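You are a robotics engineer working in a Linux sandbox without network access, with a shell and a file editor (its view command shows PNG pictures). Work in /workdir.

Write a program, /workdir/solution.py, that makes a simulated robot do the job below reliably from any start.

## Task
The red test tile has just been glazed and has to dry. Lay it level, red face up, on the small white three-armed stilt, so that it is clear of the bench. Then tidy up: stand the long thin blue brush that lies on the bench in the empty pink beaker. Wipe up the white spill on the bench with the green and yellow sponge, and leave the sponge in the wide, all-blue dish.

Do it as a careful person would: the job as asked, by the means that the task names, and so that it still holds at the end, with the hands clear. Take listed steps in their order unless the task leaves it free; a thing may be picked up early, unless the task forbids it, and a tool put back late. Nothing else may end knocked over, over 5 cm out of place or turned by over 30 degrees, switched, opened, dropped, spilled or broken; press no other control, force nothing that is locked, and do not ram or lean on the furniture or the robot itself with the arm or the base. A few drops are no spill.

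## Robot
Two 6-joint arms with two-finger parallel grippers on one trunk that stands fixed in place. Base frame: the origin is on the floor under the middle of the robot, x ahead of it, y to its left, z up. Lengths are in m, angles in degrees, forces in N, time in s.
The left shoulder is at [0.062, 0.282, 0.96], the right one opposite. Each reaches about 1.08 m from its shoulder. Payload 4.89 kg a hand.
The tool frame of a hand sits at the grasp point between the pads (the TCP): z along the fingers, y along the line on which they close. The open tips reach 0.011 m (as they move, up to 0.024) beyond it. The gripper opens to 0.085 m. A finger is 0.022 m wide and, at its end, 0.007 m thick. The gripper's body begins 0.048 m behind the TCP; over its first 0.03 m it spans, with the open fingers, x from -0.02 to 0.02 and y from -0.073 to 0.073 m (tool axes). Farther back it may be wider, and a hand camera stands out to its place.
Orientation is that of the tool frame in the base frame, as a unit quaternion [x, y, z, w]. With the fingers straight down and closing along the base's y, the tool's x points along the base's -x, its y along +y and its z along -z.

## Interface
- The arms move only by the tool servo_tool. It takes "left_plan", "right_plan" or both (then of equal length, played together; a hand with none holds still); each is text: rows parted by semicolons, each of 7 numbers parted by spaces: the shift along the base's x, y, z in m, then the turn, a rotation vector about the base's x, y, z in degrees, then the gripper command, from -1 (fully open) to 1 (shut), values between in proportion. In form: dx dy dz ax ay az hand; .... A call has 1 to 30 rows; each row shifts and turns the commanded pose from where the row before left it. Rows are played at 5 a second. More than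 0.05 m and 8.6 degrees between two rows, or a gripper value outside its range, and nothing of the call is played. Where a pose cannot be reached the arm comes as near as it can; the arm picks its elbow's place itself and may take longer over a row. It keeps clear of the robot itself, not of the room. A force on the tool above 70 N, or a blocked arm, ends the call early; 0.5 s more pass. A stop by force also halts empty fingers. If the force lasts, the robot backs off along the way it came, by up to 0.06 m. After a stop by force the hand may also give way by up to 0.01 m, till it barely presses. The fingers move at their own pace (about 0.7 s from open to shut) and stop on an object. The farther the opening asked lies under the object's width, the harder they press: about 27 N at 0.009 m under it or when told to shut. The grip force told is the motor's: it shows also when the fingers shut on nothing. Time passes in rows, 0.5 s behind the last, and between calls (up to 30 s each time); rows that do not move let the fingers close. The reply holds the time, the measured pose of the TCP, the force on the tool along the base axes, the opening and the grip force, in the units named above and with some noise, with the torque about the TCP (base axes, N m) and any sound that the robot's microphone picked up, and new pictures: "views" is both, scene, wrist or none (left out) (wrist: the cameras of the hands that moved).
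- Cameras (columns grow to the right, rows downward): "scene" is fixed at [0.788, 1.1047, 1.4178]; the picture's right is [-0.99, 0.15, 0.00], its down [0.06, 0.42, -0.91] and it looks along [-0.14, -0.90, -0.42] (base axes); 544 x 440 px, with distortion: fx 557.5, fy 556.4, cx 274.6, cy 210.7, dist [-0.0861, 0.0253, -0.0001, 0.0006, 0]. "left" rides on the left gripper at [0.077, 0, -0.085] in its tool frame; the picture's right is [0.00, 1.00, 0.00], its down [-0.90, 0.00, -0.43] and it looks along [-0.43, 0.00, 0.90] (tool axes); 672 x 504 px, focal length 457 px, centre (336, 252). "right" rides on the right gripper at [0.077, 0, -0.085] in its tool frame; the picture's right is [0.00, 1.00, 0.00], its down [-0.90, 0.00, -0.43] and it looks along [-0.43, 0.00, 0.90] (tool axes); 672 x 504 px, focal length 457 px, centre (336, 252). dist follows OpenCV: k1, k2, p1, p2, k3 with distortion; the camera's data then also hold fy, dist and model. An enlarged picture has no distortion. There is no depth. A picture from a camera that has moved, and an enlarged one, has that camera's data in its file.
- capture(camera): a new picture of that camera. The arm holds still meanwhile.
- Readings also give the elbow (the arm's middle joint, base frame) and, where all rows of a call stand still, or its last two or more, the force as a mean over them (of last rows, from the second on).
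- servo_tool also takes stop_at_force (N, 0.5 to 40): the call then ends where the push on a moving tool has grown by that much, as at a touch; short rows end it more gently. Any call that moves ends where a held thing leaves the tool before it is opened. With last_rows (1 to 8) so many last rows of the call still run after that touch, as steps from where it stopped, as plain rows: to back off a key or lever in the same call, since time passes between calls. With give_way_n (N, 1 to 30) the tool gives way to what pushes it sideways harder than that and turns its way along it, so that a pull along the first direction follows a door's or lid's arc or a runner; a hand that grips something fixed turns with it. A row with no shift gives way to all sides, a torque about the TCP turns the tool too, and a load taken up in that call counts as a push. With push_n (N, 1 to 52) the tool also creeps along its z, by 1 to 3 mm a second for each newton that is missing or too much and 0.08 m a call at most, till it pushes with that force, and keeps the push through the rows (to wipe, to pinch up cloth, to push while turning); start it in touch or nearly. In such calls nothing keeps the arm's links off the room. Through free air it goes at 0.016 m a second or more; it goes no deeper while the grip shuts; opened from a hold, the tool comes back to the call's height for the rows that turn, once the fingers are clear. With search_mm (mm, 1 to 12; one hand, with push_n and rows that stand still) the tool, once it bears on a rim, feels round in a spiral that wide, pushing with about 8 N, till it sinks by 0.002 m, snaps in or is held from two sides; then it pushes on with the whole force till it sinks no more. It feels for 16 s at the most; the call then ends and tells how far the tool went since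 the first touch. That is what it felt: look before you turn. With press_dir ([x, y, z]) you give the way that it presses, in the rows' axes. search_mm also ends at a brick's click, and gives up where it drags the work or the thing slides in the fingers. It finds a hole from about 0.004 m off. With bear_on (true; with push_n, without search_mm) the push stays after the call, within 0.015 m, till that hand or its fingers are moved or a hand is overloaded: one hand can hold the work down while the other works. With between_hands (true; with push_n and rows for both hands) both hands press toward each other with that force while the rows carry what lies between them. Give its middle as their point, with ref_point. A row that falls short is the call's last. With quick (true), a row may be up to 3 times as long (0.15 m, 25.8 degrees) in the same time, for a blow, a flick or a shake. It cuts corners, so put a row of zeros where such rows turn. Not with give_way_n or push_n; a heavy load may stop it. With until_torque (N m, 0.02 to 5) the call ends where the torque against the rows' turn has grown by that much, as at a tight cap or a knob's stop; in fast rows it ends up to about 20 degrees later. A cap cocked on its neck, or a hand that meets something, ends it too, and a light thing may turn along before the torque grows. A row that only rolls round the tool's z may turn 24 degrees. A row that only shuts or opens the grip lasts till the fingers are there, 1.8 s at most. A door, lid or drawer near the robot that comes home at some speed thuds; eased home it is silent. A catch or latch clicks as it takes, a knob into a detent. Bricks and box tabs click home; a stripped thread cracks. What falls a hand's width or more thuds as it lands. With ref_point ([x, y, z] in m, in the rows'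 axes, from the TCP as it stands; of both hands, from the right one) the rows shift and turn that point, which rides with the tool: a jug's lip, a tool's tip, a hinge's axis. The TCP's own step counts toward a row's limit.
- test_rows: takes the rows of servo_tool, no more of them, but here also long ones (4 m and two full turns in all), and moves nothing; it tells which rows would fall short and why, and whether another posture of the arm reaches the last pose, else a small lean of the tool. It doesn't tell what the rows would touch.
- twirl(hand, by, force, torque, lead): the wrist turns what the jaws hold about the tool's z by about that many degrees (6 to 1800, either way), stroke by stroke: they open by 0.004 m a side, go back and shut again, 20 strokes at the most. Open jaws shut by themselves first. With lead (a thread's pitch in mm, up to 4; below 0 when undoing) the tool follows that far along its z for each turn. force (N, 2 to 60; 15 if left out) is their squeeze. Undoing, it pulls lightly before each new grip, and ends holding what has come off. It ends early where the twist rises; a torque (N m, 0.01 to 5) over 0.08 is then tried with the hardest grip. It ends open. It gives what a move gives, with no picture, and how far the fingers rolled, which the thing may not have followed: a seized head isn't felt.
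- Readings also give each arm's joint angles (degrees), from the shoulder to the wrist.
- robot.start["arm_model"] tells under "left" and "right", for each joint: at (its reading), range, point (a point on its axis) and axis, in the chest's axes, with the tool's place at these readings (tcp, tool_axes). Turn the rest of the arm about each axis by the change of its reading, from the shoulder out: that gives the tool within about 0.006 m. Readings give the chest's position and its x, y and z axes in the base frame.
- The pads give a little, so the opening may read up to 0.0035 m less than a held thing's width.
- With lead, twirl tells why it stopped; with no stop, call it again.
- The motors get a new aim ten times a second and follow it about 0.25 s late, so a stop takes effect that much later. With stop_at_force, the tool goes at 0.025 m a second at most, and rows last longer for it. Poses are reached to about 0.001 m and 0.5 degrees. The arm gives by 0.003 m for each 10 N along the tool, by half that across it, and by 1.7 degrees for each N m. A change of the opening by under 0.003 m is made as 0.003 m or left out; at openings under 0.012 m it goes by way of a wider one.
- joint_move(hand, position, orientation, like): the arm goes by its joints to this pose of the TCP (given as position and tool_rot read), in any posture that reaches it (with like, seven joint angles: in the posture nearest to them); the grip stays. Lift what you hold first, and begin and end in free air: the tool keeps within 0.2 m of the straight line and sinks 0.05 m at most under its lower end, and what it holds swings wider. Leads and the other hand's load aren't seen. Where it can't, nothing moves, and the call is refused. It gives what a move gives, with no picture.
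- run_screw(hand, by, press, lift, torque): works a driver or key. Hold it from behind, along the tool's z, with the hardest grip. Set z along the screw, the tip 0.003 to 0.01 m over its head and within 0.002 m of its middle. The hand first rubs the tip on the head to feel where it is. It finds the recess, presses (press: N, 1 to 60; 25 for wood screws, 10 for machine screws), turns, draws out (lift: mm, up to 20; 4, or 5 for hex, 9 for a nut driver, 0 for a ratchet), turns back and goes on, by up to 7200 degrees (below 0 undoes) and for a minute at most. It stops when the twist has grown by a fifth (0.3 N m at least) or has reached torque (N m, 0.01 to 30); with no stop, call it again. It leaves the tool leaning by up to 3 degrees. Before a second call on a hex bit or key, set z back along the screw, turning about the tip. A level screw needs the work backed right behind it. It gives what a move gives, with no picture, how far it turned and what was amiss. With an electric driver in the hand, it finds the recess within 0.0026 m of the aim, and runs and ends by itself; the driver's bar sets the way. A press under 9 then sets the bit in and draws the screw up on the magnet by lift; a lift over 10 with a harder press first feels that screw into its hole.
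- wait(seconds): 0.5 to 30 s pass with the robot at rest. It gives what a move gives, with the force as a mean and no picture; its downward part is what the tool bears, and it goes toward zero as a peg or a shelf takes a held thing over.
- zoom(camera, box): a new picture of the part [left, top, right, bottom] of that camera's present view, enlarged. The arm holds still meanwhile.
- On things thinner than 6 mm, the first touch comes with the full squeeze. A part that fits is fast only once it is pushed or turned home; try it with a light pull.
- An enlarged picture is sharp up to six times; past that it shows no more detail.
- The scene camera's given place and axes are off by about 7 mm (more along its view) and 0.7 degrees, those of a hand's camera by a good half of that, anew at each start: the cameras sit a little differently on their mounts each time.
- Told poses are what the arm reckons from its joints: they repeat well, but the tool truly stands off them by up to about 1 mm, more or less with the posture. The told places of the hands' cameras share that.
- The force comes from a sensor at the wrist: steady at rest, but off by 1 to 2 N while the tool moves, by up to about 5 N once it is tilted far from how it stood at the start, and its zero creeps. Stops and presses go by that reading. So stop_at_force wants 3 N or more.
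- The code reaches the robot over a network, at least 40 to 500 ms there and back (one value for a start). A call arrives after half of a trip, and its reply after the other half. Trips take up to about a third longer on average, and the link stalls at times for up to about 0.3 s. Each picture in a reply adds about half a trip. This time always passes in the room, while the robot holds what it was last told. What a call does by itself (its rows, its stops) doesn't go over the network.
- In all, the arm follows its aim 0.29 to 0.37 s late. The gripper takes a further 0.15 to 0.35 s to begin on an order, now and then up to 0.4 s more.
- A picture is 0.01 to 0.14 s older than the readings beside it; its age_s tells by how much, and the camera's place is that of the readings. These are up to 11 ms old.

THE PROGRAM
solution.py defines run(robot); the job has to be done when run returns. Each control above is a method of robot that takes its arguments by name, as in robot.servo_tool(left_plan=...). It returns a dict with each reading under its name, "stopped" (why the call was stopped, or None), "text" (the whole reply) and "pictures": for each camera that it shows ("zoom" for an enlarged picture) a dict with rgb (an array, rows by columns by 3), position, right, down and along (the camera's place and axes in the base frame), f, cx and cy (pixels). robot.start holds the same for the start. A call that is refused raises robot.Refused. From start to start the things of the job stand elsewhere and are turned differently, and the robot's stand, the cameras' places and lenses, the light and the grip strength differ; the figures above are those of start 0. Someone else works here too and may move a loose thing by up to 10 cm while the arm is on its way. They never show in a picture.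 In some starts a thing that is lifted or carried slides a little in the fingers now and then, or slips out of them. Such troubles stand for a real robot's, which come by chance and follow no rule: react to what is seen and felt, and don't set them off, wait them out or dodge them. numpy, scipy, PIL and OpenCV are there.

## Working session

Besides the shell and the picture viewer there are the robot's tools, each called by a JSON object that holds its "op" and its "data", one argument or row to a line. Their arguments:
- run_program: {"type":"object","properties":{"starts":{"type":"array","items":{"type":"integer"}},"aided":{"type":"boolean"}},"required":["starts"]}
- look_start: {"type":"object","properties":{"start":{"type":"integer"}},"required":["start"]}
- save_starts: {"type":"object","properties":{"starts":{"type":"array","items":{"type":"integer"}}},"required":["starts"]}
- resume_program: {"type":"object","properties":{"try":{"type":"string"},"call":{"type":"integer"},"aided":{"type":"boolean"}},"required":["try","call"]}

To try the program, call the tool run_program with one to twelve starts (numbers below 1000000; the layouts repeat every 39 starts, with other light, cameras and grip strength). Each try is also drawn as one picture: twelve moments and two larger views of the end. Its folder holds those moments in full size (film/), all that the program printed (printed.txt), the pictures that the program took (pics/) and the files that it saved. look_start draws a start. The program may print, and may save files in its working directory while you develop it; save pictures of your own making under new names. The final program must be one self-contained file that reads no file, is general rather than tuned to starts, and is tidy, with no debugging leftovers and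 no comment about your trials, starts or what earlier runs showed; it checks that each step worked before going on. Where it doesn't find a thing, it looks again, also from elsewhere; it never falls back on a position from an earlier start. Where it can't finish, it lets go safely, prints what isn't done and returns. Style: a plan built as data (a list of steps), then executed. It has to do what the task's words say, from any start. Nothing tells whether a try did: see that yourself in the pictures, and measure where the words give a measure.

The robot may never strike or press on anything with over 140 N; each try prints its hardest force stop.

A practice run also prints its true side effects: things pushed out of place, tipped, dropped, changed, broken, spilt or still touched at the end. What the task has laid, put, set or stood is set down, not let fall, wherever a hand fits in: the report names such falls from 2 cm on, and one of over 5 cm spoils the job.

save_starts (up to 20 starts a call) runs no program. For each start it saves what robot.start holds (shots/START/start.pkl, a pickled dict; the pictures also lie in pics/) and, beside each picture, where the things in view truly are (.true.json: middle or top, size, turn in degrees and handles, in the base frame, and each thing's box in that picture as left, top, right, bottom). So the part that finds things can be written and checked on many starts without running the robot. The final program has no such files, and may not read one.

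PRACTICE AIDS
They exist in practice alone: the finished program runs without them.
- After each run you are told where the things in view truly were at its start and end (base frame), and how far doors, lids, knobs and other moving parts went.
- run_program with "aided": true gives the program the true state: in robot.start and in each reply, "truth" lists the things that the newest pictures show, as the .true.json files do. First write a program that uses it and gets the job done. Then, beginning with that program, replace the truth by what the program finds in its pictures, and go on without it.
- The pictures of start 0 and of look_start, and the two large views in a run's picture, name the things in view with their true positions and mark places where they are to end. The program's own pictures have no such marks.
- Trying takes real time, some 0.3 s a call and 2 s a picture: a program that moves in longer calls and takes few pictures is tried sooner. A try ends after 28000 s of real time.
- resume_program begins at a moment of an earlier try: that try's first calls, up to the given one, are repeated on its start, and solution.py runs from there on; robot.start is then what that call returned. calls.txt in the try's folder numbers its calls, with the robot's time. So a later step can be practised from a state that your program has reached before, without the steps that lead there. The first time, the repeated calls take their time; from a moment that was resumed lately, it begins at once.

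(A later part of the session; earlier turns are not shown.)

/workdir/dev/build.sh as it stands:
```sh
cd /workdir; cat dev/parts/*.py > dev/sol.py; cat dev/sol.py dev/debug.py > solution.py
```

```bash
cd /workdir; sh dev/build.sh; cat > dev/brief.sh <<'E'
cd /workdir; for d in runs/$1_start*; do echo -n "${d#*start}: "; grep -v -e '^  ' -e layout -e sight -e calls -e STOPPED -e locate -e Traceback $d/log.txt | sed -e 's/^\[[0-9]*\] //' -e 's/\.0\b//g' -e 's/, /,/g' | cut -c1-70 | tr '\n' '|' ; echo; done
E
sh dev/brief.sh 024
```

```text
105: felt tile 0.0006|load tile 0.0499 38.8 [0.53] [0.75] 0.56 [-1.5  1.5  0. ]|load tile 0.0499 39.8 [0.53] [0.74] 0.58 [ 1.1 -2.1 -4.7]|lower tile False True 0.0002|level 0.84 0.0052 0.0013 1.3|felt brush 0.0003|load brush 0.0072 40 [0.41] [0.46] 0.44 [1.2 4.3 3.4]|load brush 0.0072 40 [0.36] [0.43] 0.45 [-3.8  2.7 14.8]|lower brush False False -0.0037|blue 240|stain 1409 0 4404 1 1|Trouble: the sponge is no longer where it was.|Trouble: the sponge can't be found.|Trouble: the sponge can't be found.|Trouble: the sponge can't be found.|RuntimeError: dev time limit||
106: felt tile 0.0006|load tile 0.05 33.5 [0.49] [0.73] 0.53 [ 1.2 -1.2 -1.9]|load tile 0.05 33.5 [0.5] [0.73] 0.6 [-3.8  5.8  1.9]|lower tile False True 0.0001|level 0.79 0.0094 0.0006 1.3|felt brush 0.0002|load brush 0.0071 34 [0.41] [0.41] 0.41 [-3.6  3.6  0.9]|load brush 0.0071 34 [0.31] [0.41] 0.38 [-9.5 12.5  8.8]|lower brush False True -0.0016|blue 193|stain 1466 0 4404 1 1|Trouble: the left hand did not get to its pose (it fell short).|Trouble: no good grip on the sponge was found.|Trouble: no good grip on the sponge was found.|Trouble: no good grip on the sponge was found.|Trouble: no good grip on the sponge was found.|Trouble: no good grip on the sponge was found.|RuntimeError: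 dev time limit||
144: felt tile 0.0007|load tile 0.0499 41.7 [0.56] [0.77] 0.57 [ 0.6 -0.9 -0.6]|load tile 0.0499 41.2 [0.64] [0.77] 0.64 [-0.2  0.  -0.4]|lower tile False True 0.0001|level 0.91 0.0075 0.001 2.6|felt brush 0.0003|load brush 0.0073 41.7 [0.29] [0.29] 0.36 [0. 2. 3.]|load brush 0.0073 41.7 [0.3] [0.32] 0.39 [-3.9 11.5  0.6]|lower brush False False -0.0034|blue 231|stain 1421 0 4404 1 1|load sponge 0.0416 5.2 [0.06] [0.55] 0.34 [ 3.9  3.6 -1.3]|load sponge 0.0416 5.3 [0.04] [0.55] 0.18 [-0.1  3.9  3.2]|wipe 0.0005 9|stain 0 63 4404 2 1|load sponge 0.0416 5.5 [0.04] [0.55] 0.27 [ 1.7  8.1 -0.2]|lower sponge False True 0|in dish 0.0004124327773604456|
145: felt tile 0.0001|load tile 0.0499 23.4 [0.35] [0.76] 0.46 [ 1.9 -3.9 -3.9]|load tile 0.0499 23.4 [0.32] [0.76] 0.45 [-0.1 -2.2 -2.6]|lower tile False True 0|level 0.83 0.0114 0.0033 2.6|felt brush -0|load brush 0.0073 23.8 [0.27] [0.29] 0.27 [ 0.1 -2.1  1.9]|load brush 0.0073 24.2 [0.24] [0.29] 0.26 [ 2.1 -3.9  8.6]|lower brush False False -0.0045|blue 164|stain 1458 0 4404 1 0.9658534|Trouble: the sponge is no longer where it was.|Trouble: the sponge is no longer where it was.|Trouble: the left hand did not get to its pose (it fell short).|Trouble: the sponge is no longer where it was.|load sponge 0.042 6 [0.14] [0.4] 0.43 [ 4.8  1.1 -1.5]|load sponge 0.042 5.8 [0.18] [0.45] 0.43 [1.5 3.5 0.8]|wipe 0.0005 9|stain 0 0 4404 2 0.9658534|load sponge 0.042 6 [0.21] [0.45] 0.44 [0.7 4.1 1.1]|lower sponge False True -0.0012|in dish 0.002665858181783457|
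183: felt tile 0.0002|load tile 0.0499 25 [0.5] [0.75] 0.55 [ 0.7  0.1 -1.3]|load tile 0.0499 25.1 [0.01] [0.75] 0.69 [-1.4  8.6 -1.1]|lower tile False True 0.0065|level 0.92 0.0029 0.0024 2.9|load brush 0.0073 25.6 [0.36] [0.5] 0.78 [  9.4  16.  -18.6]|load brush 0.0073 25.6 [0.41] [0.5] 0.82 [ 10.9  15.6 -20.1]|lower brush False False -0.0042|blue 197|stain 1417 0 4404 1 1|Trouble: the sponge is no longer where it was.|Trouble: the sponge is no longer where it was.|Trouble: the sponge is no longer where it was.|load sponge 0.0421 7 [0.12] [0.38] 0.38 [-0.3  7.9  4.7]|load sponge 0.0421 7.1 [0.08] [0.38] 0.39 [3.3 7.5 2.4]|wipe 0.0017 9|stain 0 0 4404 2 1|load sponge 0.0421 6.5 [0.08] [0.38] 0.41 [2.1 9.8 3.4]|lower sponge False True 0.0005|in dish 0.0012830319277089238|
222: felt tile 0.0003|load tile 0.0499 23.4 [0.47] [0.73] 0.55 [-0.4 -0.3 -2.1]|Trouble: the beaker has been moved.|load tile 0.0499 23.8 [0.51] [0.74] 0.6 [ 0.9 -0.5 -2.1]|lower tile False True 0.0005|felt tile 0.0002|load tile 0.0504 23.4 [0.51] [0.75] 0.59 [-1.6  1.5  0. ]|load tile 0.0504 24.4 [0.56] [0.76] 0.65 [-1.   1.5 -0.2]|lower tile False True 0|level 0.89 0.0016 0.0028 3.2|load tile 0.0499 23.3 [0.48] [0.74] 0.52 [-1.2  3.2  4.1]|load tile 0.0499 23.9 [0.5] [0.76] 0.56 [0.  1.9 2.8]|lower tile False True 0.0002|level 0.93 0.0074 0.0017 1.4|felt brush 0|load brush 0.0073 23.4 [0.13] [0.18] 0.13 [ 0.2 -0.3 17.4]|load brush 0.0073 23.5 [0.13] [0.18] 0.14 [-2.   4.  -4.9]|lower brush False False -0.0038|blue 177|stain 1406 0 4404 1 1|Trouble: the sponge is no longer where it was.|Trouble: the sponge is no longer where it was.|Trouble: the sponge can't be found.|Trouble: the sponge can't be found.|RuntimeError: dev time limit||
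261: felt tile 0.0012|load tile 0.0505 22.7 [0.47] [0.76] 0.5 [-3.7  3.8  5.8]|load tile 0.0505 22.6 [0.52] [0.76] 0.59 [ 1.3 -1.5 -2.2]|lower tile False True 0.0002|level 0.92 0.0042 0.0013 2.6|felt brush 0.0013|load brush 0.0072 22.3 [0.36] [0.36] 0.39 [-0.  2.  3.]|load brush 0.0072 22.7 [0.35] [0.36] 0.39 [ 0.5  1.5 -3.7]|lower brush False False -0.0034|blue 265|stain 1407 0 4404 1 0.999273|Trouble: the sponge is no longer where it was.|Trouble: the sponge is no longer where it was.|load sponge 0.0414 5.2 [0.1] [0.45] 0.33 [ 4.3  1.8 -0.4]|load sponge 0.0414 5 [0.12] [0.45] 0.37 [ 5.   0.5 -1.5]|wipe 0.0022 9|stain 0 0 4404 2 0.999273|load sponge 0.0414 4.9 [0.09] [0.45] 0.38 [ 7.2 -1.4 -3.4]|lower sponge False True 0.0023|in dish 0.0018441385336546486|
27: felt tile 0.0001|load tile 0.0499 21.8 [0.49] [0.74] 0.52 [-2.6  3.6  3. ]|Trouble: the beaker has been moved.|load tile 0.0499 21.6 [0.49] [0.74] 0.52 [ 1.5 -1.3 -2.1]|lower tile False True 0.0003|felt tile 0.0004|load tile 0.0499 21.5 [0.55] [0.76] 0.57 [-1.3  1.3  0.4]|load tile 0.0499 21.5 [0.59] [0.76] 0.62 [-2.   2.   0.6]|lower tile False True -0.0001|level 0.93 0.0061 0.0014 1.2|felt brush -0.0002|load brush 0.0072 22.1 [0.39] [0.43] 0.45 [ 3.1  4.9 18.4]|load brush 0.0072 21.8 [0.37] [0.43] 0.45 [ 1.3 12.6 12.2]|lower brush False True -0.0011|blue 237|stain 1412 0 4404 1 1|Trouble: the sponge is no longer where it was.|Trouble: the sponge is no longer where it was.|Trouble: the sponge is out of reach.|Trouble: the sponge is out of reach.|Trouble: the sponge is out of reach.|Trouble: the sponge is out of reach.|Trouble: the sponge is out of reach.|Trouble: the sponge is out of reach.|Not done: wipe up the spill.|Trouble: the sponge is out of reach.|Trouble: the sponge is out of reach.|Trouble: the sponge is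 out of reach.|Trouble: the sponge is out of reach.|Trouble: the sponge is out of reach.|Trouble: the sponge is out of reach.|Trouble: the sponge is out of reach.|Trouble: the sponge is out of reach.|Not done: leave the sponge in the dish.|
28: felt tile 0.0004|load tile 0.0502 42.3 [0.52] [0.74] 0.62 [1.6 0.4 2.1]|load tile 0.0502 42.6 [0.58] [0.74] 0.62 [ 0.3 -0.  -0.9]|lower tile False True 0.0001|level 0.92 0.0088 0.0009 1.5|felt brush -0|load brush 0.0073 42.7 [0.28] [0.29] 0.28 [ 0.  -2.   2.3]|load brush 0.0073 43.1 [0.27] [0.29] 0.29 [-2.2  2.3  1.9]|lower brush False False -0.0041|blue 161|stain 1460 0 4404 1 0.8640148|Trouble: no good grip on the sponge was found.|Trouble: the sponge is no longer where it was.|Trouble: the sponge is no longer where it was.|RuntimeError: dev time limit||
300: felt tile -0.0001|Trouble: the fingers missed the tile.|felt tile 0|load tile 0.05 34.7 [0.51] [0.75] 0.55 [ 0.4 -1.4 -2.6]|load tile 0.05 34.5 [0.53] [0.75] 0.61 [-1.4  1.  -0.6]|lower tile False True -0.0002|level 0.81 0.0028 0.0021 3.2|felt brush -0.0005|load brush 0.007 34.6 [0.37] [0.42] 0.42 [ 4.   6.  -9.4]|load brush 0.007 34.6 [0.35] [0.43] 0.42 [-2.2 12.2 -4.5]|lower brush False True -0.0021|blue 233|stain 1396 0 4404 1 0.86782926|Trouble: the sponge is no longer where it was.|Trouble: the sponge is no longer where it was.|Trouble: the sponge is no longer where it was.|Trouble: the sponge is no longer where it was.|Trouble: the sponge is no longer where it was.|RuntimeError: dev time limit||
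66: felt tile 0.0004|load tile 0.05 26.8 [0.53] [0.77] 0.55 [-1.4  1.5  0.6]|load tile 0.05 26.9 [0.56] [0.77] 0.65 [ 0.7 -0.7 -1.9]|lower tile False True 0|level 0.78 0.0112 0.0005 1|felt brush -0|load brush 0.0071 26.6 [0.38] [0.41] 0.38 [-1.1  1.1  2.1]|load brush 0.0071 26.6 [0.41] [0.41] 0.41 [ 1.  -1.1  2.4]|lower brush False True -0.0019|blue 213|stain 1421 0 4404 1 1|Trouble: the sponge is no longer where it was.|
```

```bash
cd /workdir; ls dev dev/parts; wc -l dev/parts/*; cat dev/parts/00_head.py dev/parts/10_geom.py
```

```text
dev:
base.py
brief.sh
build.sh
calls.py
debug.py
ed.py
events.py
exp.sh
exp_a.py
exp_b.py
exp_c.py
exp_d.py
exp_e.py
exp_f.py
fing.py
lay.py
layouts.py
m2.py
mont.py
multi.py
offs.py
parts
pull27.npy
pull28.npy
rec.py
sheet.py
sol.py
t1.py
t_f.py
tab.py
tcal.py
tcmd.py
tex.py
tfind.py
tgap.py
tlook.py
tmc.py
tmove.py
tmove2.py
tplace.py
tplan.py
tpull.py
tpull2.py
tpull3.py
tpull4.py
tpull5.py
tpull6.py
tri.py
trim.py
tscene.py
tsp.py
tyel.py
tzoom.py
vis0.py

dev/parts:
00_head.py
10_geom.py
20_vision.py
30_world.py
40_arm.py
50_choose.py
60_worker.py
   34 dev/parts/00_head.py
  214 dev/parts/10_geom.py
  352 dev/parts/20_vision.py
  189 dev/parts/30_world.py
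   93 dev/parts/40_arm.py
  258 dev/parts/50_choose.py
  476 dev/parts/60_worker.py
 1616 total
"""Tile onto the stilt, brush into the beaker, spill wiped up, sponge into the dish.

Everything is found in the pictures of the hand cameras. Moves are planned against a
model of the arms and of the bench machines, and contacts are made by touch.
Lengths are in m and angles in degrees. A hand pose is (x, y, z, yaw, pitch, roll); a
place on the bench is (x, y, yaw).
"""
from copy import copy
from dataclasses import dataclass

import cv2
import numpy as np
from scipy import ndimage
from scipy.sparse.csgraph import dijkstra
from scipy.spatial.transform import Rotation

BENCH = 0.88
OPEN = 0.085
CAMERA_AT = np.array([0.077, 0.0, -0.085])
CAMERA_AXES = np.array([(0.0, 1.0, 0.0), (-0.903, 0.0, -0.429), (-0.429, 0.0, 0.903)]).T
UP = np.array([0.0, 0.0, 1.0])

TILE = (0.070, 0.050, 0.009)
SPONGE, SCOURER = (0.090, 0.060, 0.032), 0.007
STILT_HEIGHT = 0.008
BRUSH_LENGTH, BRUSH_RADIUS = 0.200, 0.0035
BEAKER_RADIUS, BEAKER_HEIGHT, BEAKER_FLOOR = 0.0435, 0.104, 0.008
DISH_RADIUS, DISH_HEIGHT, DISH_FLOOR = 0.072, 0.030, 0.010


class Trouble(Exception):
    """A step did not go as planned and has to be taken up again."""


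# ---------------------------------------------------------------- geometry

def turn(axis, degrees):
    """Rotation matrices about a base axis (0, 1 or 2)."""
    angle = np.radians(np.asarray(degrees, float))
    i, j = (axis + 1) % 3, (axis + 2) % 3
    matrix = np.zeros(angle.shape + (3, 3))
    matrix[..., axis, axis] = 1
    matrix[..., i, i] = matrix[..., j, j] = np.cos(angle)
    matrix[..., j, i] = np.sin(angle)
    matrix[..., i, j] = -np.sin(angle)
    return matrix


def frame(axes=np.eye(3), origin=np.zeros(3)):
    """4 x 4 frames from their axes (as columns) and origins."""
    origin = np.asarray(origin, float)
    frames = np.zeros(np.broadcast_shapes(axes.shape[:-2], origin.shape[:-1]) + (4, 4))
    frames[..., :3, :3], frames[..., :3, 3], frames[..., 3, 3] = axes, origin, 1
    return frames


def hand_frame(pose):
    """The tool frame at a pose. All angles zero: fingers down, camera on the robot's side.

    A positive pitch swings the fingers away from the camera's side; roll leans them about
    the level line that yaw points along.
    """
    pose = np.asarray(pose, float)
    return frame(turn(2, pose[..., 3]) @ turn(0, pose[..., 5]) @ turn(1, 180 - pose[..., 4]), pose[..., :3])


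def pose_of(frames):
    angles = (np.arctan2(-frames[..., 0, 1], frames[..., 1, 1]),
              np.arctan2(-frames[..., 2, 0], -frames[..., 2, 2]),
              np.arcsin(np.clip(frames[..., 2, 1], -1, 1)))
    return np.concatenate([frames[..., :3, 3], np.degrees(np.stack(angles, -1))], -1)


def bench_frame(place, height=0.0):
    """The frame of a thing at a place: on its underside, with x along its length."""
    place = np.asarray(place, float)
    return frame(turn(2, place[..., 2]), place * (1, 1, 0) + (BENCH + height) * UP)


def place_of(frames):
    yaw = np.degrees(np.arctan2(frames[..., 1, 0], frames[..., 0, 0]))
    return np.stack([frames[..., 0, 3], frames[..., 1, 3], yaw], -1)


def located(frames, points):
    """Points given in a frame (or in each of many), seen from outside it."""
    return points @ np.swapaxes(frames[..., :3, :3], -1, -2) + frames[..., None, :3, 3]


def shifted(pose, shift):
    moved = np.array(pose, float)
    moved[..., :3] += shift
    return moved


def backed(pose, distance):
    """A pose drawn back along the fingers."""
    return shifted(pose, -distance * hand_frame(pose)[..., :3, 2])


def wrap(degrees, period=360):
    return (degrees + period / 2) % period - period / 2


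def grid(*values):
    """All combinations of the given values, one to a row."""
    return np.stack(np.meshgrid(*values, indexing="ij"), -1).reshape(-1, len(values)).astype(float)


def line(start, end, count):
    return np.linspace(np.asarray(start, float), np.asarray(end, float), count)


def dot(a, b):
    return np.sum(a * b, -1)


def apart(a, b):
    return np.linalg.norm(np.asarray(a)[..., :2] - np.asarray(b)[..., :2], axis=-1)


def around(place, reach):
    """The area (x0, x1, y0, y1) within reach of a place."""
    return np.repeat(place[:2], 2) + reach * np.array([-1, 1, -1, 1])


def climb(score, start, step, rounds=6):
    """Pattern search for the best score near start; score takes many rows at once."""
    best, step = np.array(start, float), np.array(step, float)
    moves = grid(*[(0, -1, 1) if size else (0,) for size in step])
    for _ in range(rounds):
        for _ in range(8):
            scores = score(best + moves * step)
            pick = int(np.argmax(scores))
            best = best + moves[pick] * step
            if pick == 0:
                break
        step = step / 2
    return best, float(scores[pick])


# ---------------------------------------------------------------- the shape of hands and arms

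def tip_reach(opening):
    """How far the fingertips reach beyond the TCP."""
    return float(np.interp(opening, (0.022, 0.035, 0.046, 0.0595, 0.072, 0.085),
                           (0.0242, 0.023, 0.0215, 0.019, 0.0153, 0.011)))


def tip_corners(opening):
    half = opening / 2
    return grid((-0.011, 0.011), (-half - 0.007, -half, half, half + 0.007), (tip_reach(opening),))


def pad_points(opening):
    """Points over a finger's pad, brought to the middle plane of the hand."""
    return grid(np.linspace(-0.011, 0.011, 12), (0,), tip_reach(opening) - np.linspace(0, 0.035, 36))


def balls(start, end, radius, count):
    return np.column_stack([line(start, end, count), np.full(count, radius)])


def finger_balls(opening):
    """Balls (x, y, z, radius) that fill the two fingers, in the tool frame."""
    half, tip, share = opening / 2, tip_reach(opening), opening / OPEN
    elbow = (half + 0.020, tip - 0.048)
    knuckle = (0.051 + 0.011 * share ** 0.5, -0.060 - 0.026 * share)
    parts = []
    for side in (-1, 1):
        for x in (-0.006, 0.006):
            parts.append(balls((x, side * (half + 0.004), tip - 0.005),
                               (x, side * (half + 0.006), tip - 0.033), 0.0055, 4))
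            parts.append(balls((x, side * elbow[0], elbow[1]),
                               (x, side * knuckle[0], knuckle[1]), 0.013, 4))
        parts.append(balls((0, side * (half + 0.006), tip - 0.052), (0, side * 0.02, -0.075), 0.018, 3))
    return np.vstack(parts)


BODY_BALLS = np.vstack([
    balls((0, -0.012, -0.072), (0, 0.012, -0.072), 0.024, 2),
    balls((0, 0, -0.120), (0, 0, -0.272), 0.041, 7),
    balls((0.079, 0, -0.100), (0.079, 0, -0.100), 0.021, 1),
    balls((0.045, 0, -0.118), (0.062, 0, -0.110), 0.012, 2),
    balls((-0.044, -0.01, -0.094), (-0.044, 0.01, -0.094), 0.018, 2),
])

LOAD_BALLS = {
    "tile": grid(np.linspace(-0.029, 0.029, 6), np.linspace(-0.019, 0.019, 4), (0.0045,), (0.007,)),
    "sponge": grid(np.linspace(-0.032, 0.032, 4), (-0.016, 0, 0.016), (0.016,), (0.017,)),
    "brush": balls((-0.096, 0, BRUSH_RADIUS), (0.096, 0, BRUSH_RADIUS), 0.004, 17),
}


def moved_balls(frames, parts):
    centres = located(frames, parts[:, :3])
    return np.concatenate([centres, np.broadcast_to(parts[:, 3:], centres.shape[:-1] + (1,))], -1)


class Linkage:
    """The kinematics of one arm (side 1 is left, -1 right), elbow up."""
    UPPER, FORE, SIDESTEP, WRIST, HAND = 0.425, 0.392, 0.134, 0.100, 0.242

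    def __init__(self, side):
        self.side, self.base = side, np.array([0.06, 0.42 * side, 0.96])

    def swing(self, frames):
        """The arm's heading, and how far ahead of and above the shoulder the wrist is."""
        x, y, z = np.moveaxis(frames[..., :3, 3] - self.HAND * frames[..., :3, 2] - self.base, -1, 0)
        ahead = np.sqrt(np.maximum(x * x + y * y - self.SIDESTEP ** 2, 1e-6))
        return np.degrees(np.arctan2(y, x) + self.side * np.arctan2(self.SIDESTEP, ahead)), ahead, z

    def poses(self, frames):
        """Poses of tool frames, with the yaw counted so that the last joint is in its range."""
        poses, heading = pose_of(frames), self.swing(frames)[0]
        poses[..., 3] = heading + wrap(poses[..., 3] - heading)
        return poses

    def posture(self, poses):
        """For each pose: the degrees left to the nearest joint limit, and balls along the links."""
        frames = hand_frame(poses)
        tool_x, tool_z = frames[:, :3, 0], frames[:, :3, 2]
        heading, ahead, height = self.swing(frames)
        out, across, _ = np.moveaxis(turn(2, heading), -1, 0)
        tilt = np.arctan2(-dot(tool_z, out), -tool_z[:, 2])
        wrist_axis = np.cos(tilt)[:, None] * out - np.sin(tilt)[:, None] * UP
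        ahead, height = ahead - self.WRIST * np.cos(tilt), height + self.WRIST * np.sin(tilt)
        cosine = (ahead ** 2 + height ** 2 - self.UPPER ** 2 - self.FORE ** 2) / (2 * self.UPPER * self.FORE)
        bend = np.arccos(np.clip(cosine, -1, 1))
        rise = np.arctan2(height, ahead) + np.arctan2(self.FORE * np.sin(bend), self.UPPER + self.FORE * np.cos(bend))
        twist = np.degrees(np.arctan2(dot(tool_x, np.cross(tool_z, wrist_axis)), -dot(tool_x, wrist_axis)))
        twist = poses[:, 3] - heading + wrap(twist - poses[:, 3] + heading)
        nod = 90 + np.degrees(bend - rise - tilt)
        slack = np.min([np.degrees(bend) - 12, 145 - np.degrees(bend), 168 - np.abs(twist), nod + 45, 200 - nod,
                        65 - np.degrees(np.abs(np.arcsin(dot(tool_z, across)))), 80 - np.abs(heading),
                        138 - np.degrees(rise)], 0)
        elbow = self.base + self.UPPER * (np.cos(rise)[:, None] * out + np.sin(rise)[:, None] * UP)
        wrist = self.base + ahead[:, None] * out + height[:, None] * UP
        inward = -self.side * across
        corner = wrist + self.SIDESTEP * inward
        links = [(elbow - 0.02 * inward, elbow + 0.15 * inward, 0.062, 3), (elbow, wrist, 0.048, 9),
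                 (wrist, wrist, 0.07, 1), (wrist - 0.03 * inward, corner, 0.048, 5),
                 (corner - 0.03 * wrist_axis, corner + self.WRIST * wrist_axis, 0.043, 4)]
        parts = [np.dstack([np.linspace(start, end, count, axis=1), np.full((len(poses), count), radius)])
                 for start, end, radius, count in links]
        return slack, np.concatenate(parts + [moved_balls(frames, BODY_BALLS)], 1)
```

```bash
cd /workdir; cat dev/parts/20_vision.py
```

```text
# ---------------------------------------------------------------- seeing

WOOD = np.array([0.80, 0.66, 0.45], np.float32)


def ramp(value, low, high):
    return np.clip((value - low) / (high - low), 0, 1)


COLOURS = {
    "red": lambda r, g, b: ramp((r - np.maximum(g, b)) / r, 0.25, 0.65),
    "blue": lambda r, g, b: ramp((b - r) / (b + r + 0.05), 0.02, 0.34),
    "cool": lambda r, g, b: ramp((b - r) / (b + r + 0.05), -0.22, 0.12),
    "green": lambda r, g, b: ramp((g - np.maximum(r, b)) / (g + 0.03), -0.08, 0.20),
    "yellow": lambda r, g, b: ramp(1 - b / g, 0.36, 0.52) * ramp(g / r, 0.7, 0.8) * ramp(g / r, 1.2, 1.05),
    "white": lambda r, g, b: ramp(b / r, 0.62, 0.86) * ramp(b / r, 1.5, 1.2) * ramp(b, 0.35, 0.55),
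    "pink": lambda r, g, b: (ramp((r - g) / (np.abs(r - b) + 0.03), 0.36, 0.54)
                             * ramp(g / r, 0.3, 0.45) * ramp(b / r, 0.95, 0.8)),
    "light": lambda r, g, b: np.log(g + b) / 0.22,
}


class View:
    """One picture, with colours taken relative to the bench's wood and what some balls hide left out."""

    def __init__(self, picture, eye_error=0.0, in_the_way=np.zeros((0, 4))):
        self.eye = picture["position"] + eye_error
        self.axes = np.column_stack([picture[key] for key in ("right", "down", "along")])
        self.focal, self.centre = picture["f"], np.array([picture["cx"], picture["cy"]]) - 0.5
        rgb = cv2.GaussianBlur(picture["rgb"].astype(np.float32) / 255, (0, 0), 0.6) + 0.01
        self.hidden = np.zeros(rgb.shape[:2], np.uint8)
        depths = np.maximum((in_the_way[:, :3] - self.eye) @ self.axes[:, 2], 0.02)
        for pixel, radius in zip(self.project(in_the_way[:, :3]), in_the_way[:, 3] * self.focal / depths):
            cv2.circle(self.hidden, tuple(int(v) for v in pixel), int(radius * 1.1) + 2, 1, -1)
        r, g, b = np.moveaxis(rgb, -1, 0)
        woody = (r > 0.3) & (g > 0.7 * r) & (g < 1.02 * r) & (b > 0.35 * r) & (b < 0.9 * g)
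        spots = self.cast(np.stack(np.indices(r.shape)[::-1], -1), BENCH)
        woody &= apart(spots, self.eye) < max(0.9, 3.5 * (self.eye[2] - BENCH - 0.15))
        self.rgb = rgb * WOOD / (np.median(rgb[woody], 0) if woody.mean() > 0.05 else WOOD)
        self.maps = {}

    def lowered(self, height):
        """The same view with the bench's level raised, for things that lie on something."""
        view = copy(self)
        view.eye = self.eye - height * UP
        return view

    def project(self, points):
        local = (points - self.eye) @ self.axes
        return self.centre + self.focal * local[..., :2] / np.maximum(local[..., 2:], 1e-3)

    def cast(self, pixels, height):
        """Where the rays through these pixels meet a level plane."""
        rays = (pixels - self.centre) / self.focal @ self.axes[:, :2].T + self.axes[:, 2]
        return self.eye + rays * (height - self.eye[2]) / np.minimum(rays[..., 2:], -1e-3)

    def sample(self, colour, points):
        """How much of a colour shows at points; NaN where unseen."""
        if colour not in self.maps:
            amount = COLOURS[colour](*np.moveaxis(self.rgb, -1, 0))
            self.maps[colour] = np.where(self.hidden, np.nan, amount).astype(np.float32)
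        pixels = np.clip(self.project(points), -10, 10000).astype(np.float32)
        rows = pixels.reshape(-1, *pixels.shape[-2:])
        return cv2.remap(self.maps[colour], rows, None, cv2.INTER_LINEAR, borderValue=np.nan).reshape(points.shape[:-1])

    def plan_view(self, colour, area, height, cell):
        """A colour seen from above over area (x0, x1, y0, y1): the cells' points and amounts."""
        x, y = np.meshgrid(np.arange(area[0], area[1], cell), np.arange(area[2], area[3], cell))
        points = np.dstack([x, y, np.full(x.shape, BENCH + height)])
        return points, self.sample(colour, points)

    def match(self, probes, frames):
        """How well probes fit in each of the frames (-1 to 1), and the share of them in sight."""
        fits, shares = [], []
        for probe in probes:
            more, less = located(frames, probe.more), located(frames, probe.less)
            if probe.skirt:
                facing = dot(less - more, self.eye - more)[..., None] > 0
                more, less = (points - facing * probe.skirt * UP for points in (more, less))
            contrast = np.clip(self.sample(probe.colour, more) - self.sample(probe.colour, less), -1, 1)
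            fits.append(np.nan_to_num(contrast).mean(-1))
            shares.append(np.isfinite(contrast).mean(-1))
        weights = [probe.weight for probe in probes]
        return np.average(fits, 0, weights), np.average(shares, 0, weights)


@dataclass
class Probe:
    """Pairs of points on a thing, one with more of a colour than the other.

    skirt is how far the colour runs down those sides that face the camera.
    """
    colour: str
    weight: float
    more: np.ndarray
    less: np.ndarray
    skirt: float = 0.0


def edge(colour, weight, points, outward, inside, outside=None, skirt=0.0):
    """A probe across an edge, with more of the colour inside than outside."""
    more = np.vstack([points - outward * depth for depth in inside])
    less = np.vstack([points + outward * depth for depth in outside or inside])
    return Probe(colour, weight, more, less, skirt)


def outline(corners, height, count, closed=True):
    """Points along an anticlockwise polygon, and the outward direction at each."""
    corners = np.column_stack([corners, np.full(len(corners), height)])
    sides = list(zip(corners, np.roll(corners, -1, 0)))[:None if closed else -1]
    points = np.vstack([line(a, b, count + 2)[1:-1] for a, b in sides])
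    outward = np.repeat([np.cross(b - a, UP) / np.linalg.norm(b - a) for a, b in sides], count, 0)
    return points, outward


def rectangle(x0, x1, half):
    return [(x1, half), (x0, half), (x0, -half), (x1, -half)]


def circle(radius, height, count=24):
    outward = turn(2, np.arange(count) * 360 / count)[:, :, 0]
    return outward * radius + UP * height, outward


def tile_probes():
    top = TILE[2]
    label = line((-0.022, -0.006, top), (-0.022, 0.006, top), 7)
    bare = outline(rectangle(-0.035, -0.010, 0.025), top, 5, closed=False)
    return [edge("red", 4, *outline(rectangle(-0.0105, 0.0345, 0.0243), top, 5), (0.0007, 0.002, 0.004)),
            edge("light", 1, *bare, (0.0015, 0.003)),
            Probe("light", 1, np.vstack([label + (0.007, 0, 0), label - (0.007, 0, 0)]), np.vstack([label, label]))]


def stilt_probes():
    arm = outline([(0.007, -0.0035), (0.030, -0.0035), (0.030, 0.0035), (0.007, 0.0035)],
                  STILT_HEIGHT, 3, closed=False)
    arms = [np.vstack([part @ turn(2, angle).T for angle in (0, 120, 240)]) for part in arm]
    return [edge("white", 1, *arms, (0.002, 0.0035), (0.003, 0.006)),
            edge("light", 1, *arms, (0.001, 0.002, 0.0035), (0.001, 0.002, 0.004))]


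def brush_probes():
    """The blue handle runs from the -x end to the dark ferrule; the bristles are at +x."""
    def across(colour, weight, start, end, count):
        axis = np.tile(line((start, 0, BRUSH_RADIUS), (end, 0, BRUSH_RADIUS), count), (2, 1))
        outward = np.repeat([(0, 1, 0), (0, -1, 0)], count, 0)
        return edge(colour, weight, axis, outward, (0, -0.001), (0.007, 0.005))

    ferrule = across("light", 1, 0.058, 0.076, 4)
    ends = np.array([(-0.1, 0, BRUSH_RADIUS), (0.053, 0, BRUSH_RADIUS)])
    return [across("cool", 3, -0.096, 0.049, 12), across("blue", 2, -0.07, 0.049, 8),
            edge("blue", 1, ends, np.array([(-1, 0, 0), (1, 0, 0)]), (0.001, 0.002, 0.004, 0.007, 0.012)),
            Probe("light", 1, ferrule.less, ferrule.more)]


def beaker_probes():
    rim = circle(BEAKER_RADIUS - 0.003, BEAKER_HEIGHT)
    return [edge("light", 3, *rim, (0.001, 0), (-0.004, -0.007)),
            edge("light", 1, *rim, (0,), (0.005,)),
            edge("pink", 2, *rim, (0.008, 0.025), (0.012, 0.025))]


def beaker_side_probes():
    """The beaker seen aslant from afar, with x pointing away from the camera."""
    rim = circle(BEAKER_RADIUS - 0.002, BEAKER_HEIGHT)[0]
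    walls = mirrored(((0, 0.041, 0.03), (0, BEAKER_RADIUS, 0.095), (0, 1, 0)))
    foot, outward = circle(0.034, 0, 48)
    return [Probe("light", 2, np.vstack([rim, rim]), np.vstack([rim - 0.004 * UP, rim - 0.008 * UP])),
            edge("pink", 2, *walls, (0.002, 0.004, 0.008)),
            edge("pink", 1, foot[outward[:, 0] < -0.7], -UP, (0.003, 0.006, 0.012))]


def face_probes(colour, size, skirt=0.0):
    corners = rectangle(-size[0] / 2, size[0] / 2, size[1] / 2)
    return [edge(colour, 1, *outline(corners, size[2], 5), (0.001, 0.003, 0.007), skirt=skirt)]


def on_edge_probes():
    """The sponge on a long edge, with its green face toward +y."""
    x, top, y = np.array(SPONGE) / (2, 1, 2)
    seam = y - SCOURER
    yellow = outline([(-x, seam), (-x, -y), (x, -y), (x, seam)], top, 5, closed=False)
    green = outline([(x, seam), (x, y), (-x, y), (-x, seam)], top, 5, closed=False)
    between = line((-0.04, seam, top), (0.04, seam, top), 9)
    return [edge("yellow", 1, *yellow, (0.001, 0.003, 0.007), skirt=top),
            edge("green", 1, *green, (0.001, 0.003), skirt=top),
            edge("green", 1, between, np.array([0, -1, 0]), (0.001, 0.003)),
            edge("yellow", 1, between, np.array([0, 1, 0]), (0.001, 0.003))]


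def mirrored(*edges):
    """Points along edges (start, end, outward) and their mirror images in y, with directions."""
    sides = [np.array([1, side, 1]) for side in (-1, 1)]
    return (np.vstack([line(start, end, 6) * side for side in sides for start, end, _ in edges]),
            np.repeat([outward * side for side in sides for _, _, outward in edges], 6, 0))


def extruder_probes():
    """The feet and the top plate of the blue stand, about the middle of its front edge."""
    feet = mirrored(((0.005, 0.081, 0.003), (0.08, 0.081, 0.003), (0, 1, 0)),
                    ((0, 0.056, 0.002), (0, 0.078, 0.002), (-1, 0, 0)),
                    ((0.003, 0.053, 0), (0.04, 0.053, 0), (0, -1, 0)))
    plate = mirrored(((0, 0.02, 0.107), (0, 0.045, 0.107), (0, 0, -1)),
                     ((0.03, 0.061, 0.118), (0.15, 0.061, 0.118), (0, 1, 0)))
    return [edge("cool", 2, *feet, (0.001, 0.003, 0.005), (0.001, 0.003, 0.008)),
            edge("blue", 1, *plate, (0.001, 0.003, 0.006))]


@dataclass
class Shape:
    """How a thing looks: a patch of colour to seed the search, and probes to confirm it."""
    probes: list
    colour: str
    height: float
    patch: float
    yaws: tuple = (0,)
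    along: tuple = (-0.004, 0, 0.004)
    across: tuple = (-0.004, 0, 0.004)
    width: float = 0.25
    enough: float = 0.5


WIDE = tuple(np.arange(-0.03, 0.031, 0.003))
SHAPES = {
    "tile": Shape(tile_probes(), "red", TILE[2], 0.018, range(0, 360, 10), (-0.016, -0.012, -0.008), enough=0.55),
    "stilt": Shape(stilt_probes(), "white", STILT_HEIGHT, 0.007, range(0, 120, 8), width=0.022, enough=0.6),
    "brush": Shape(brush_probes(), "cool", BRUSH_RADIUS, 0.002, range(0, 360, 2),
                   tuple(np.arange(-0.04, 0.091, 0.01)), (0,), width=0.016, enough=0.6),
    "beaker": Shape(beaker_probes(), "pink", BEAKER_HEIGHT, 0.025, along=WIDE, across=WIDE, enough=0.45),
    "sponge": Shape(face_probes("green", SPONGE, skirt=SCOURER), "green", SPONGE[2], 0.022,
                    range(0, 180, 10), WIDE[6:15:2], WIDE[6:15:2]),
    "sponge upturned": Shape(face_probes("yellow", SPONGE, skirt=SPONGE[2] - SCOURER), "yellow", SPONGE[2], 0.022,
                             range(0, 180, 10), WIDE[6:15:2], WIDE[6:15:2]),
    "sponge on edge": Shape(on_edge_probes(), "yellow", SPONGE[1], 0.014, range(0, 360, 10), WIDE[::3], WIDE[::2]),
    "dish": Shape([edge("blue", 1, *circle(DISH_RADIUS - 0.002, DISH_HEIGHT), (0.001, 0.003, 0.008))],
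                  "blue", DISH_HEIGHT, 0.045, along=WIDE, across=WIDE, enough=0.4),
    "pan": Shape([edge("blue", 1, *circle(0.024, 0.02), (0.001, 0.003, 0.006))], "blue", 0.02, 0.016),
    "plaque": Shape(face_probes("cool", (0.058, 0.058, 0.004)), "cool", 0.004, 0.022, range(0, 90, 10), enough=0.45),
    "spill": Shape([Probe("white", 1, circle(0.036, 0)[0], circle(0.068, 0)[0]),
                    Probe("white", 1, circle(0.028, 0)[0], circle(0.06, 0)[0])], "white", 0, 0.03, enough=0.4),
    "extruder": Shape(extruder_probes(), "blue", 0, 0.02, along=tuple(np.arange(-0.25, 0.02, 0.005)),
                      across=tuple(np.arange(-0.12, 0.121, 0.005)), enough=0.35),
}


def find(shape, view, area, seeds=10):
    """The place in area (x0, x1, y0, y1) where a shape fits a view best, and its score."""
    cell = float(np.clip(shape.patch / 3, 0.0015, 0.005))
    points, amount = view.plan_view(shape.colour, area, shape.height, cell)
    amount = np.nan_to_num(amount)
    patch = shape.patch / cell
    amount = cv2.morphologyEx(amount, cv2.MORPH_TOPHAT, np.ones((int(shape.width / cell),) * 2, np.uint8))
    blobs = cv2.GaussianBlur(amount, (0, 0), patch) - cv2.GaussianBlur(amount, (0, 0), 2.5 * patch)
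    peaks = (blobs == ndimage.maximum_filter(blobs, int(0.03 / cell))) & (blobs > 0.04)
    offsets = grid(shape.along, shape.across, shape.yaws)
    offsets[:, :2] = (turn(2, offsets[:, 2])[:, :2, :2] @ offsets[:, :2, None])[..., 0]

    best = None, 0.0
    for seed in points[peaks][np.argsort(-blobs[peaks])[:seeds]]:
        places = offsets + (seed[0], seed[1], 0)
        for start in places[np.argsort(-view.match(shape.probes, bench_frame(places))[0])[:3]]:
            fit = refit(shape, view, start)
            if fit[1] > best[1] and area[0] < fit[0][0] < area[1] and area[2] < fit[0][1] < area[3]:
                best = fit
    return best


def recognise(name, view, area):
    """Of the ways that a thing may lie, the one that fits a view best, with its place and score."""
    return max(((look, *find(shape, view, area)) for look, shape in SHAPES.items() if look.split()[0] == name),
               key=lambda sighting: sighting[2])


def refit(shape, view, place):
    """The best place for a shape close to the given one, and its score."""
    return climb(lambda places: view.match(shape.probes, bench_frame(places))[0],
                 place, (0.004, 0.004, 4 if len(shape.yaws) > 1 else 0), rounds=5)


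def fit_in_space(shape, views, guess, pivot, steps):
    """The best frame for a shape near a guess, and its score.

    steps tells along and about which of the pivot frame's axes the shape is free to move.
    """
    def frames(moves):
        axes = Rotation.from_rotvec(moves[..., 3:], degrees=True).as_matrix()
        return pivot @ frame(axes, moves[..., :3]) @ np.linalg.inv(pivot) @ guess

    move, score = climb(lambda moves: np.mean([view.match(shape.probes, frames(moves))[0] for view in views], 0),
                        np.zeros(6), steps, rounds=5)
    return frames(move), score


class Lookout:
    """Follows the beaker with the fixed camera, which tells a shift far better than a place."""
    SHAPE = Shape(beaker_side_probes(), "pink", BEAKER_HEIGHT, 0.025, enough=0.45)

    def __init__(self, robot):
        self.robot, self.camera = robot, View(robot.start["pictures"]["scene"])
        self.sighting = self.place = None

    def sight(self, near):
        """Where the beaker seems to stand, close to a place; None if it is hidden."""
        span = np.arange(-0.2, 0.201, 0.005)
        bearing = np.degrees(np.arctan2(*(near - self.camera.eye)[1::-1]))
        places = grid(span + near[0], span + near[1], (bearing,))
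        pixels = self.camera.project(grid(*around(near, 0.15).reshape(2, 2), (BENCH, BENCH + BEAKER_HEIGHT)))
        box = np.clip([pixels.min(0), pixels.max(0)], 0, self.camera.rgb.shape[1::-1]).astype(int)
        if np.diff(box, axis=0).min() < 30:
            return None
        view = View(self.robot.zoom(camera="scene", box=box.ravel().tolist())["pictures"]["zoom"])
        scores = view.match(self.SHAPE.probes, bench_frame(places))[0]
        place, score = refit(self.SHAPE, view, places[np.argmax(scores)])
        print("sight", round(score, 2), (place - near)[:2].round(3))
        return place * (1, 1, 0) if score > self.SHAPE.enough else None

    def follow(self, place):
        """The beaker's place now, given where it is thought to be."""
        sighting = self.sight(place if self.sighting is None else self.sighting)
        if sighting is not None:
            if self.sighting is not None and apart(sighting, self.sighting) > 0.025:
                shown = self.place + sighting - self.sighting
                place = shown if apart(shown, place) > 0.025 else place
            self.sighting, self.place = sighting, place
        return place


def mount_error(pictures, tool):
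    """How far a hand camera sits from its told place, from where its open fingers show."""
    bright = np.max([picture["rgb"].max(-1) for picture in pictures], 0).astype(np.float32)
    bright = np.log(cv2.GaussianBlur(bright, (0, 0), 1.0) + 20)
    picture = pictures[-1]
    axes = tool[:3, :3].T @ np.column_stack([picture[key] for key in ("right", "down", "along")])
    eye = (picture["position"] - tool[:3, 3]) @ tool[:3, :3]
    half, tip = OPEN / 2, tip_reach(OPEN)
    fingers = mirrored(((0.011, half + 0.002, tip), (0.011, half + 0.006, tip), (0, 0, 1)),
                       ((0.007, half, tip), (-0.007, half, tip), (0, -1, 0)),
                       ((-0.011, half, tip - 0.004), (-0.011, half, tip - 0.02), (0, -1, 0)))
    outline_probe = edge("light", 1, *fingers, (0.0002, 0.0005, 0.001))

    def score(errors):
        def level(points):
            local = (points - eye - errors[:, None]) @ axes
            pixels = (picture["cx"] - 0.5, picture["cy"] - 0.5) + picture["f"] * local[..., :2] / local[..., 2:]
            return cv2.remap(bright, pixels.astype(np.float32), None, cv2.INTER_LINEAR)
        return np.clip(level(outline_probe.less) - level(outline_probe.more), -0.6, 0.6).mean(-1)

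    errors = grid(*[np.arange(-0.011, 0.0111, 0.001)] * 3)
    error, fit = climb(score, errors[np.argmax(score(errors))], [0.0005] * 3, rounds=3)
    return error if fit > 0.3 else np.zeros(3)
```

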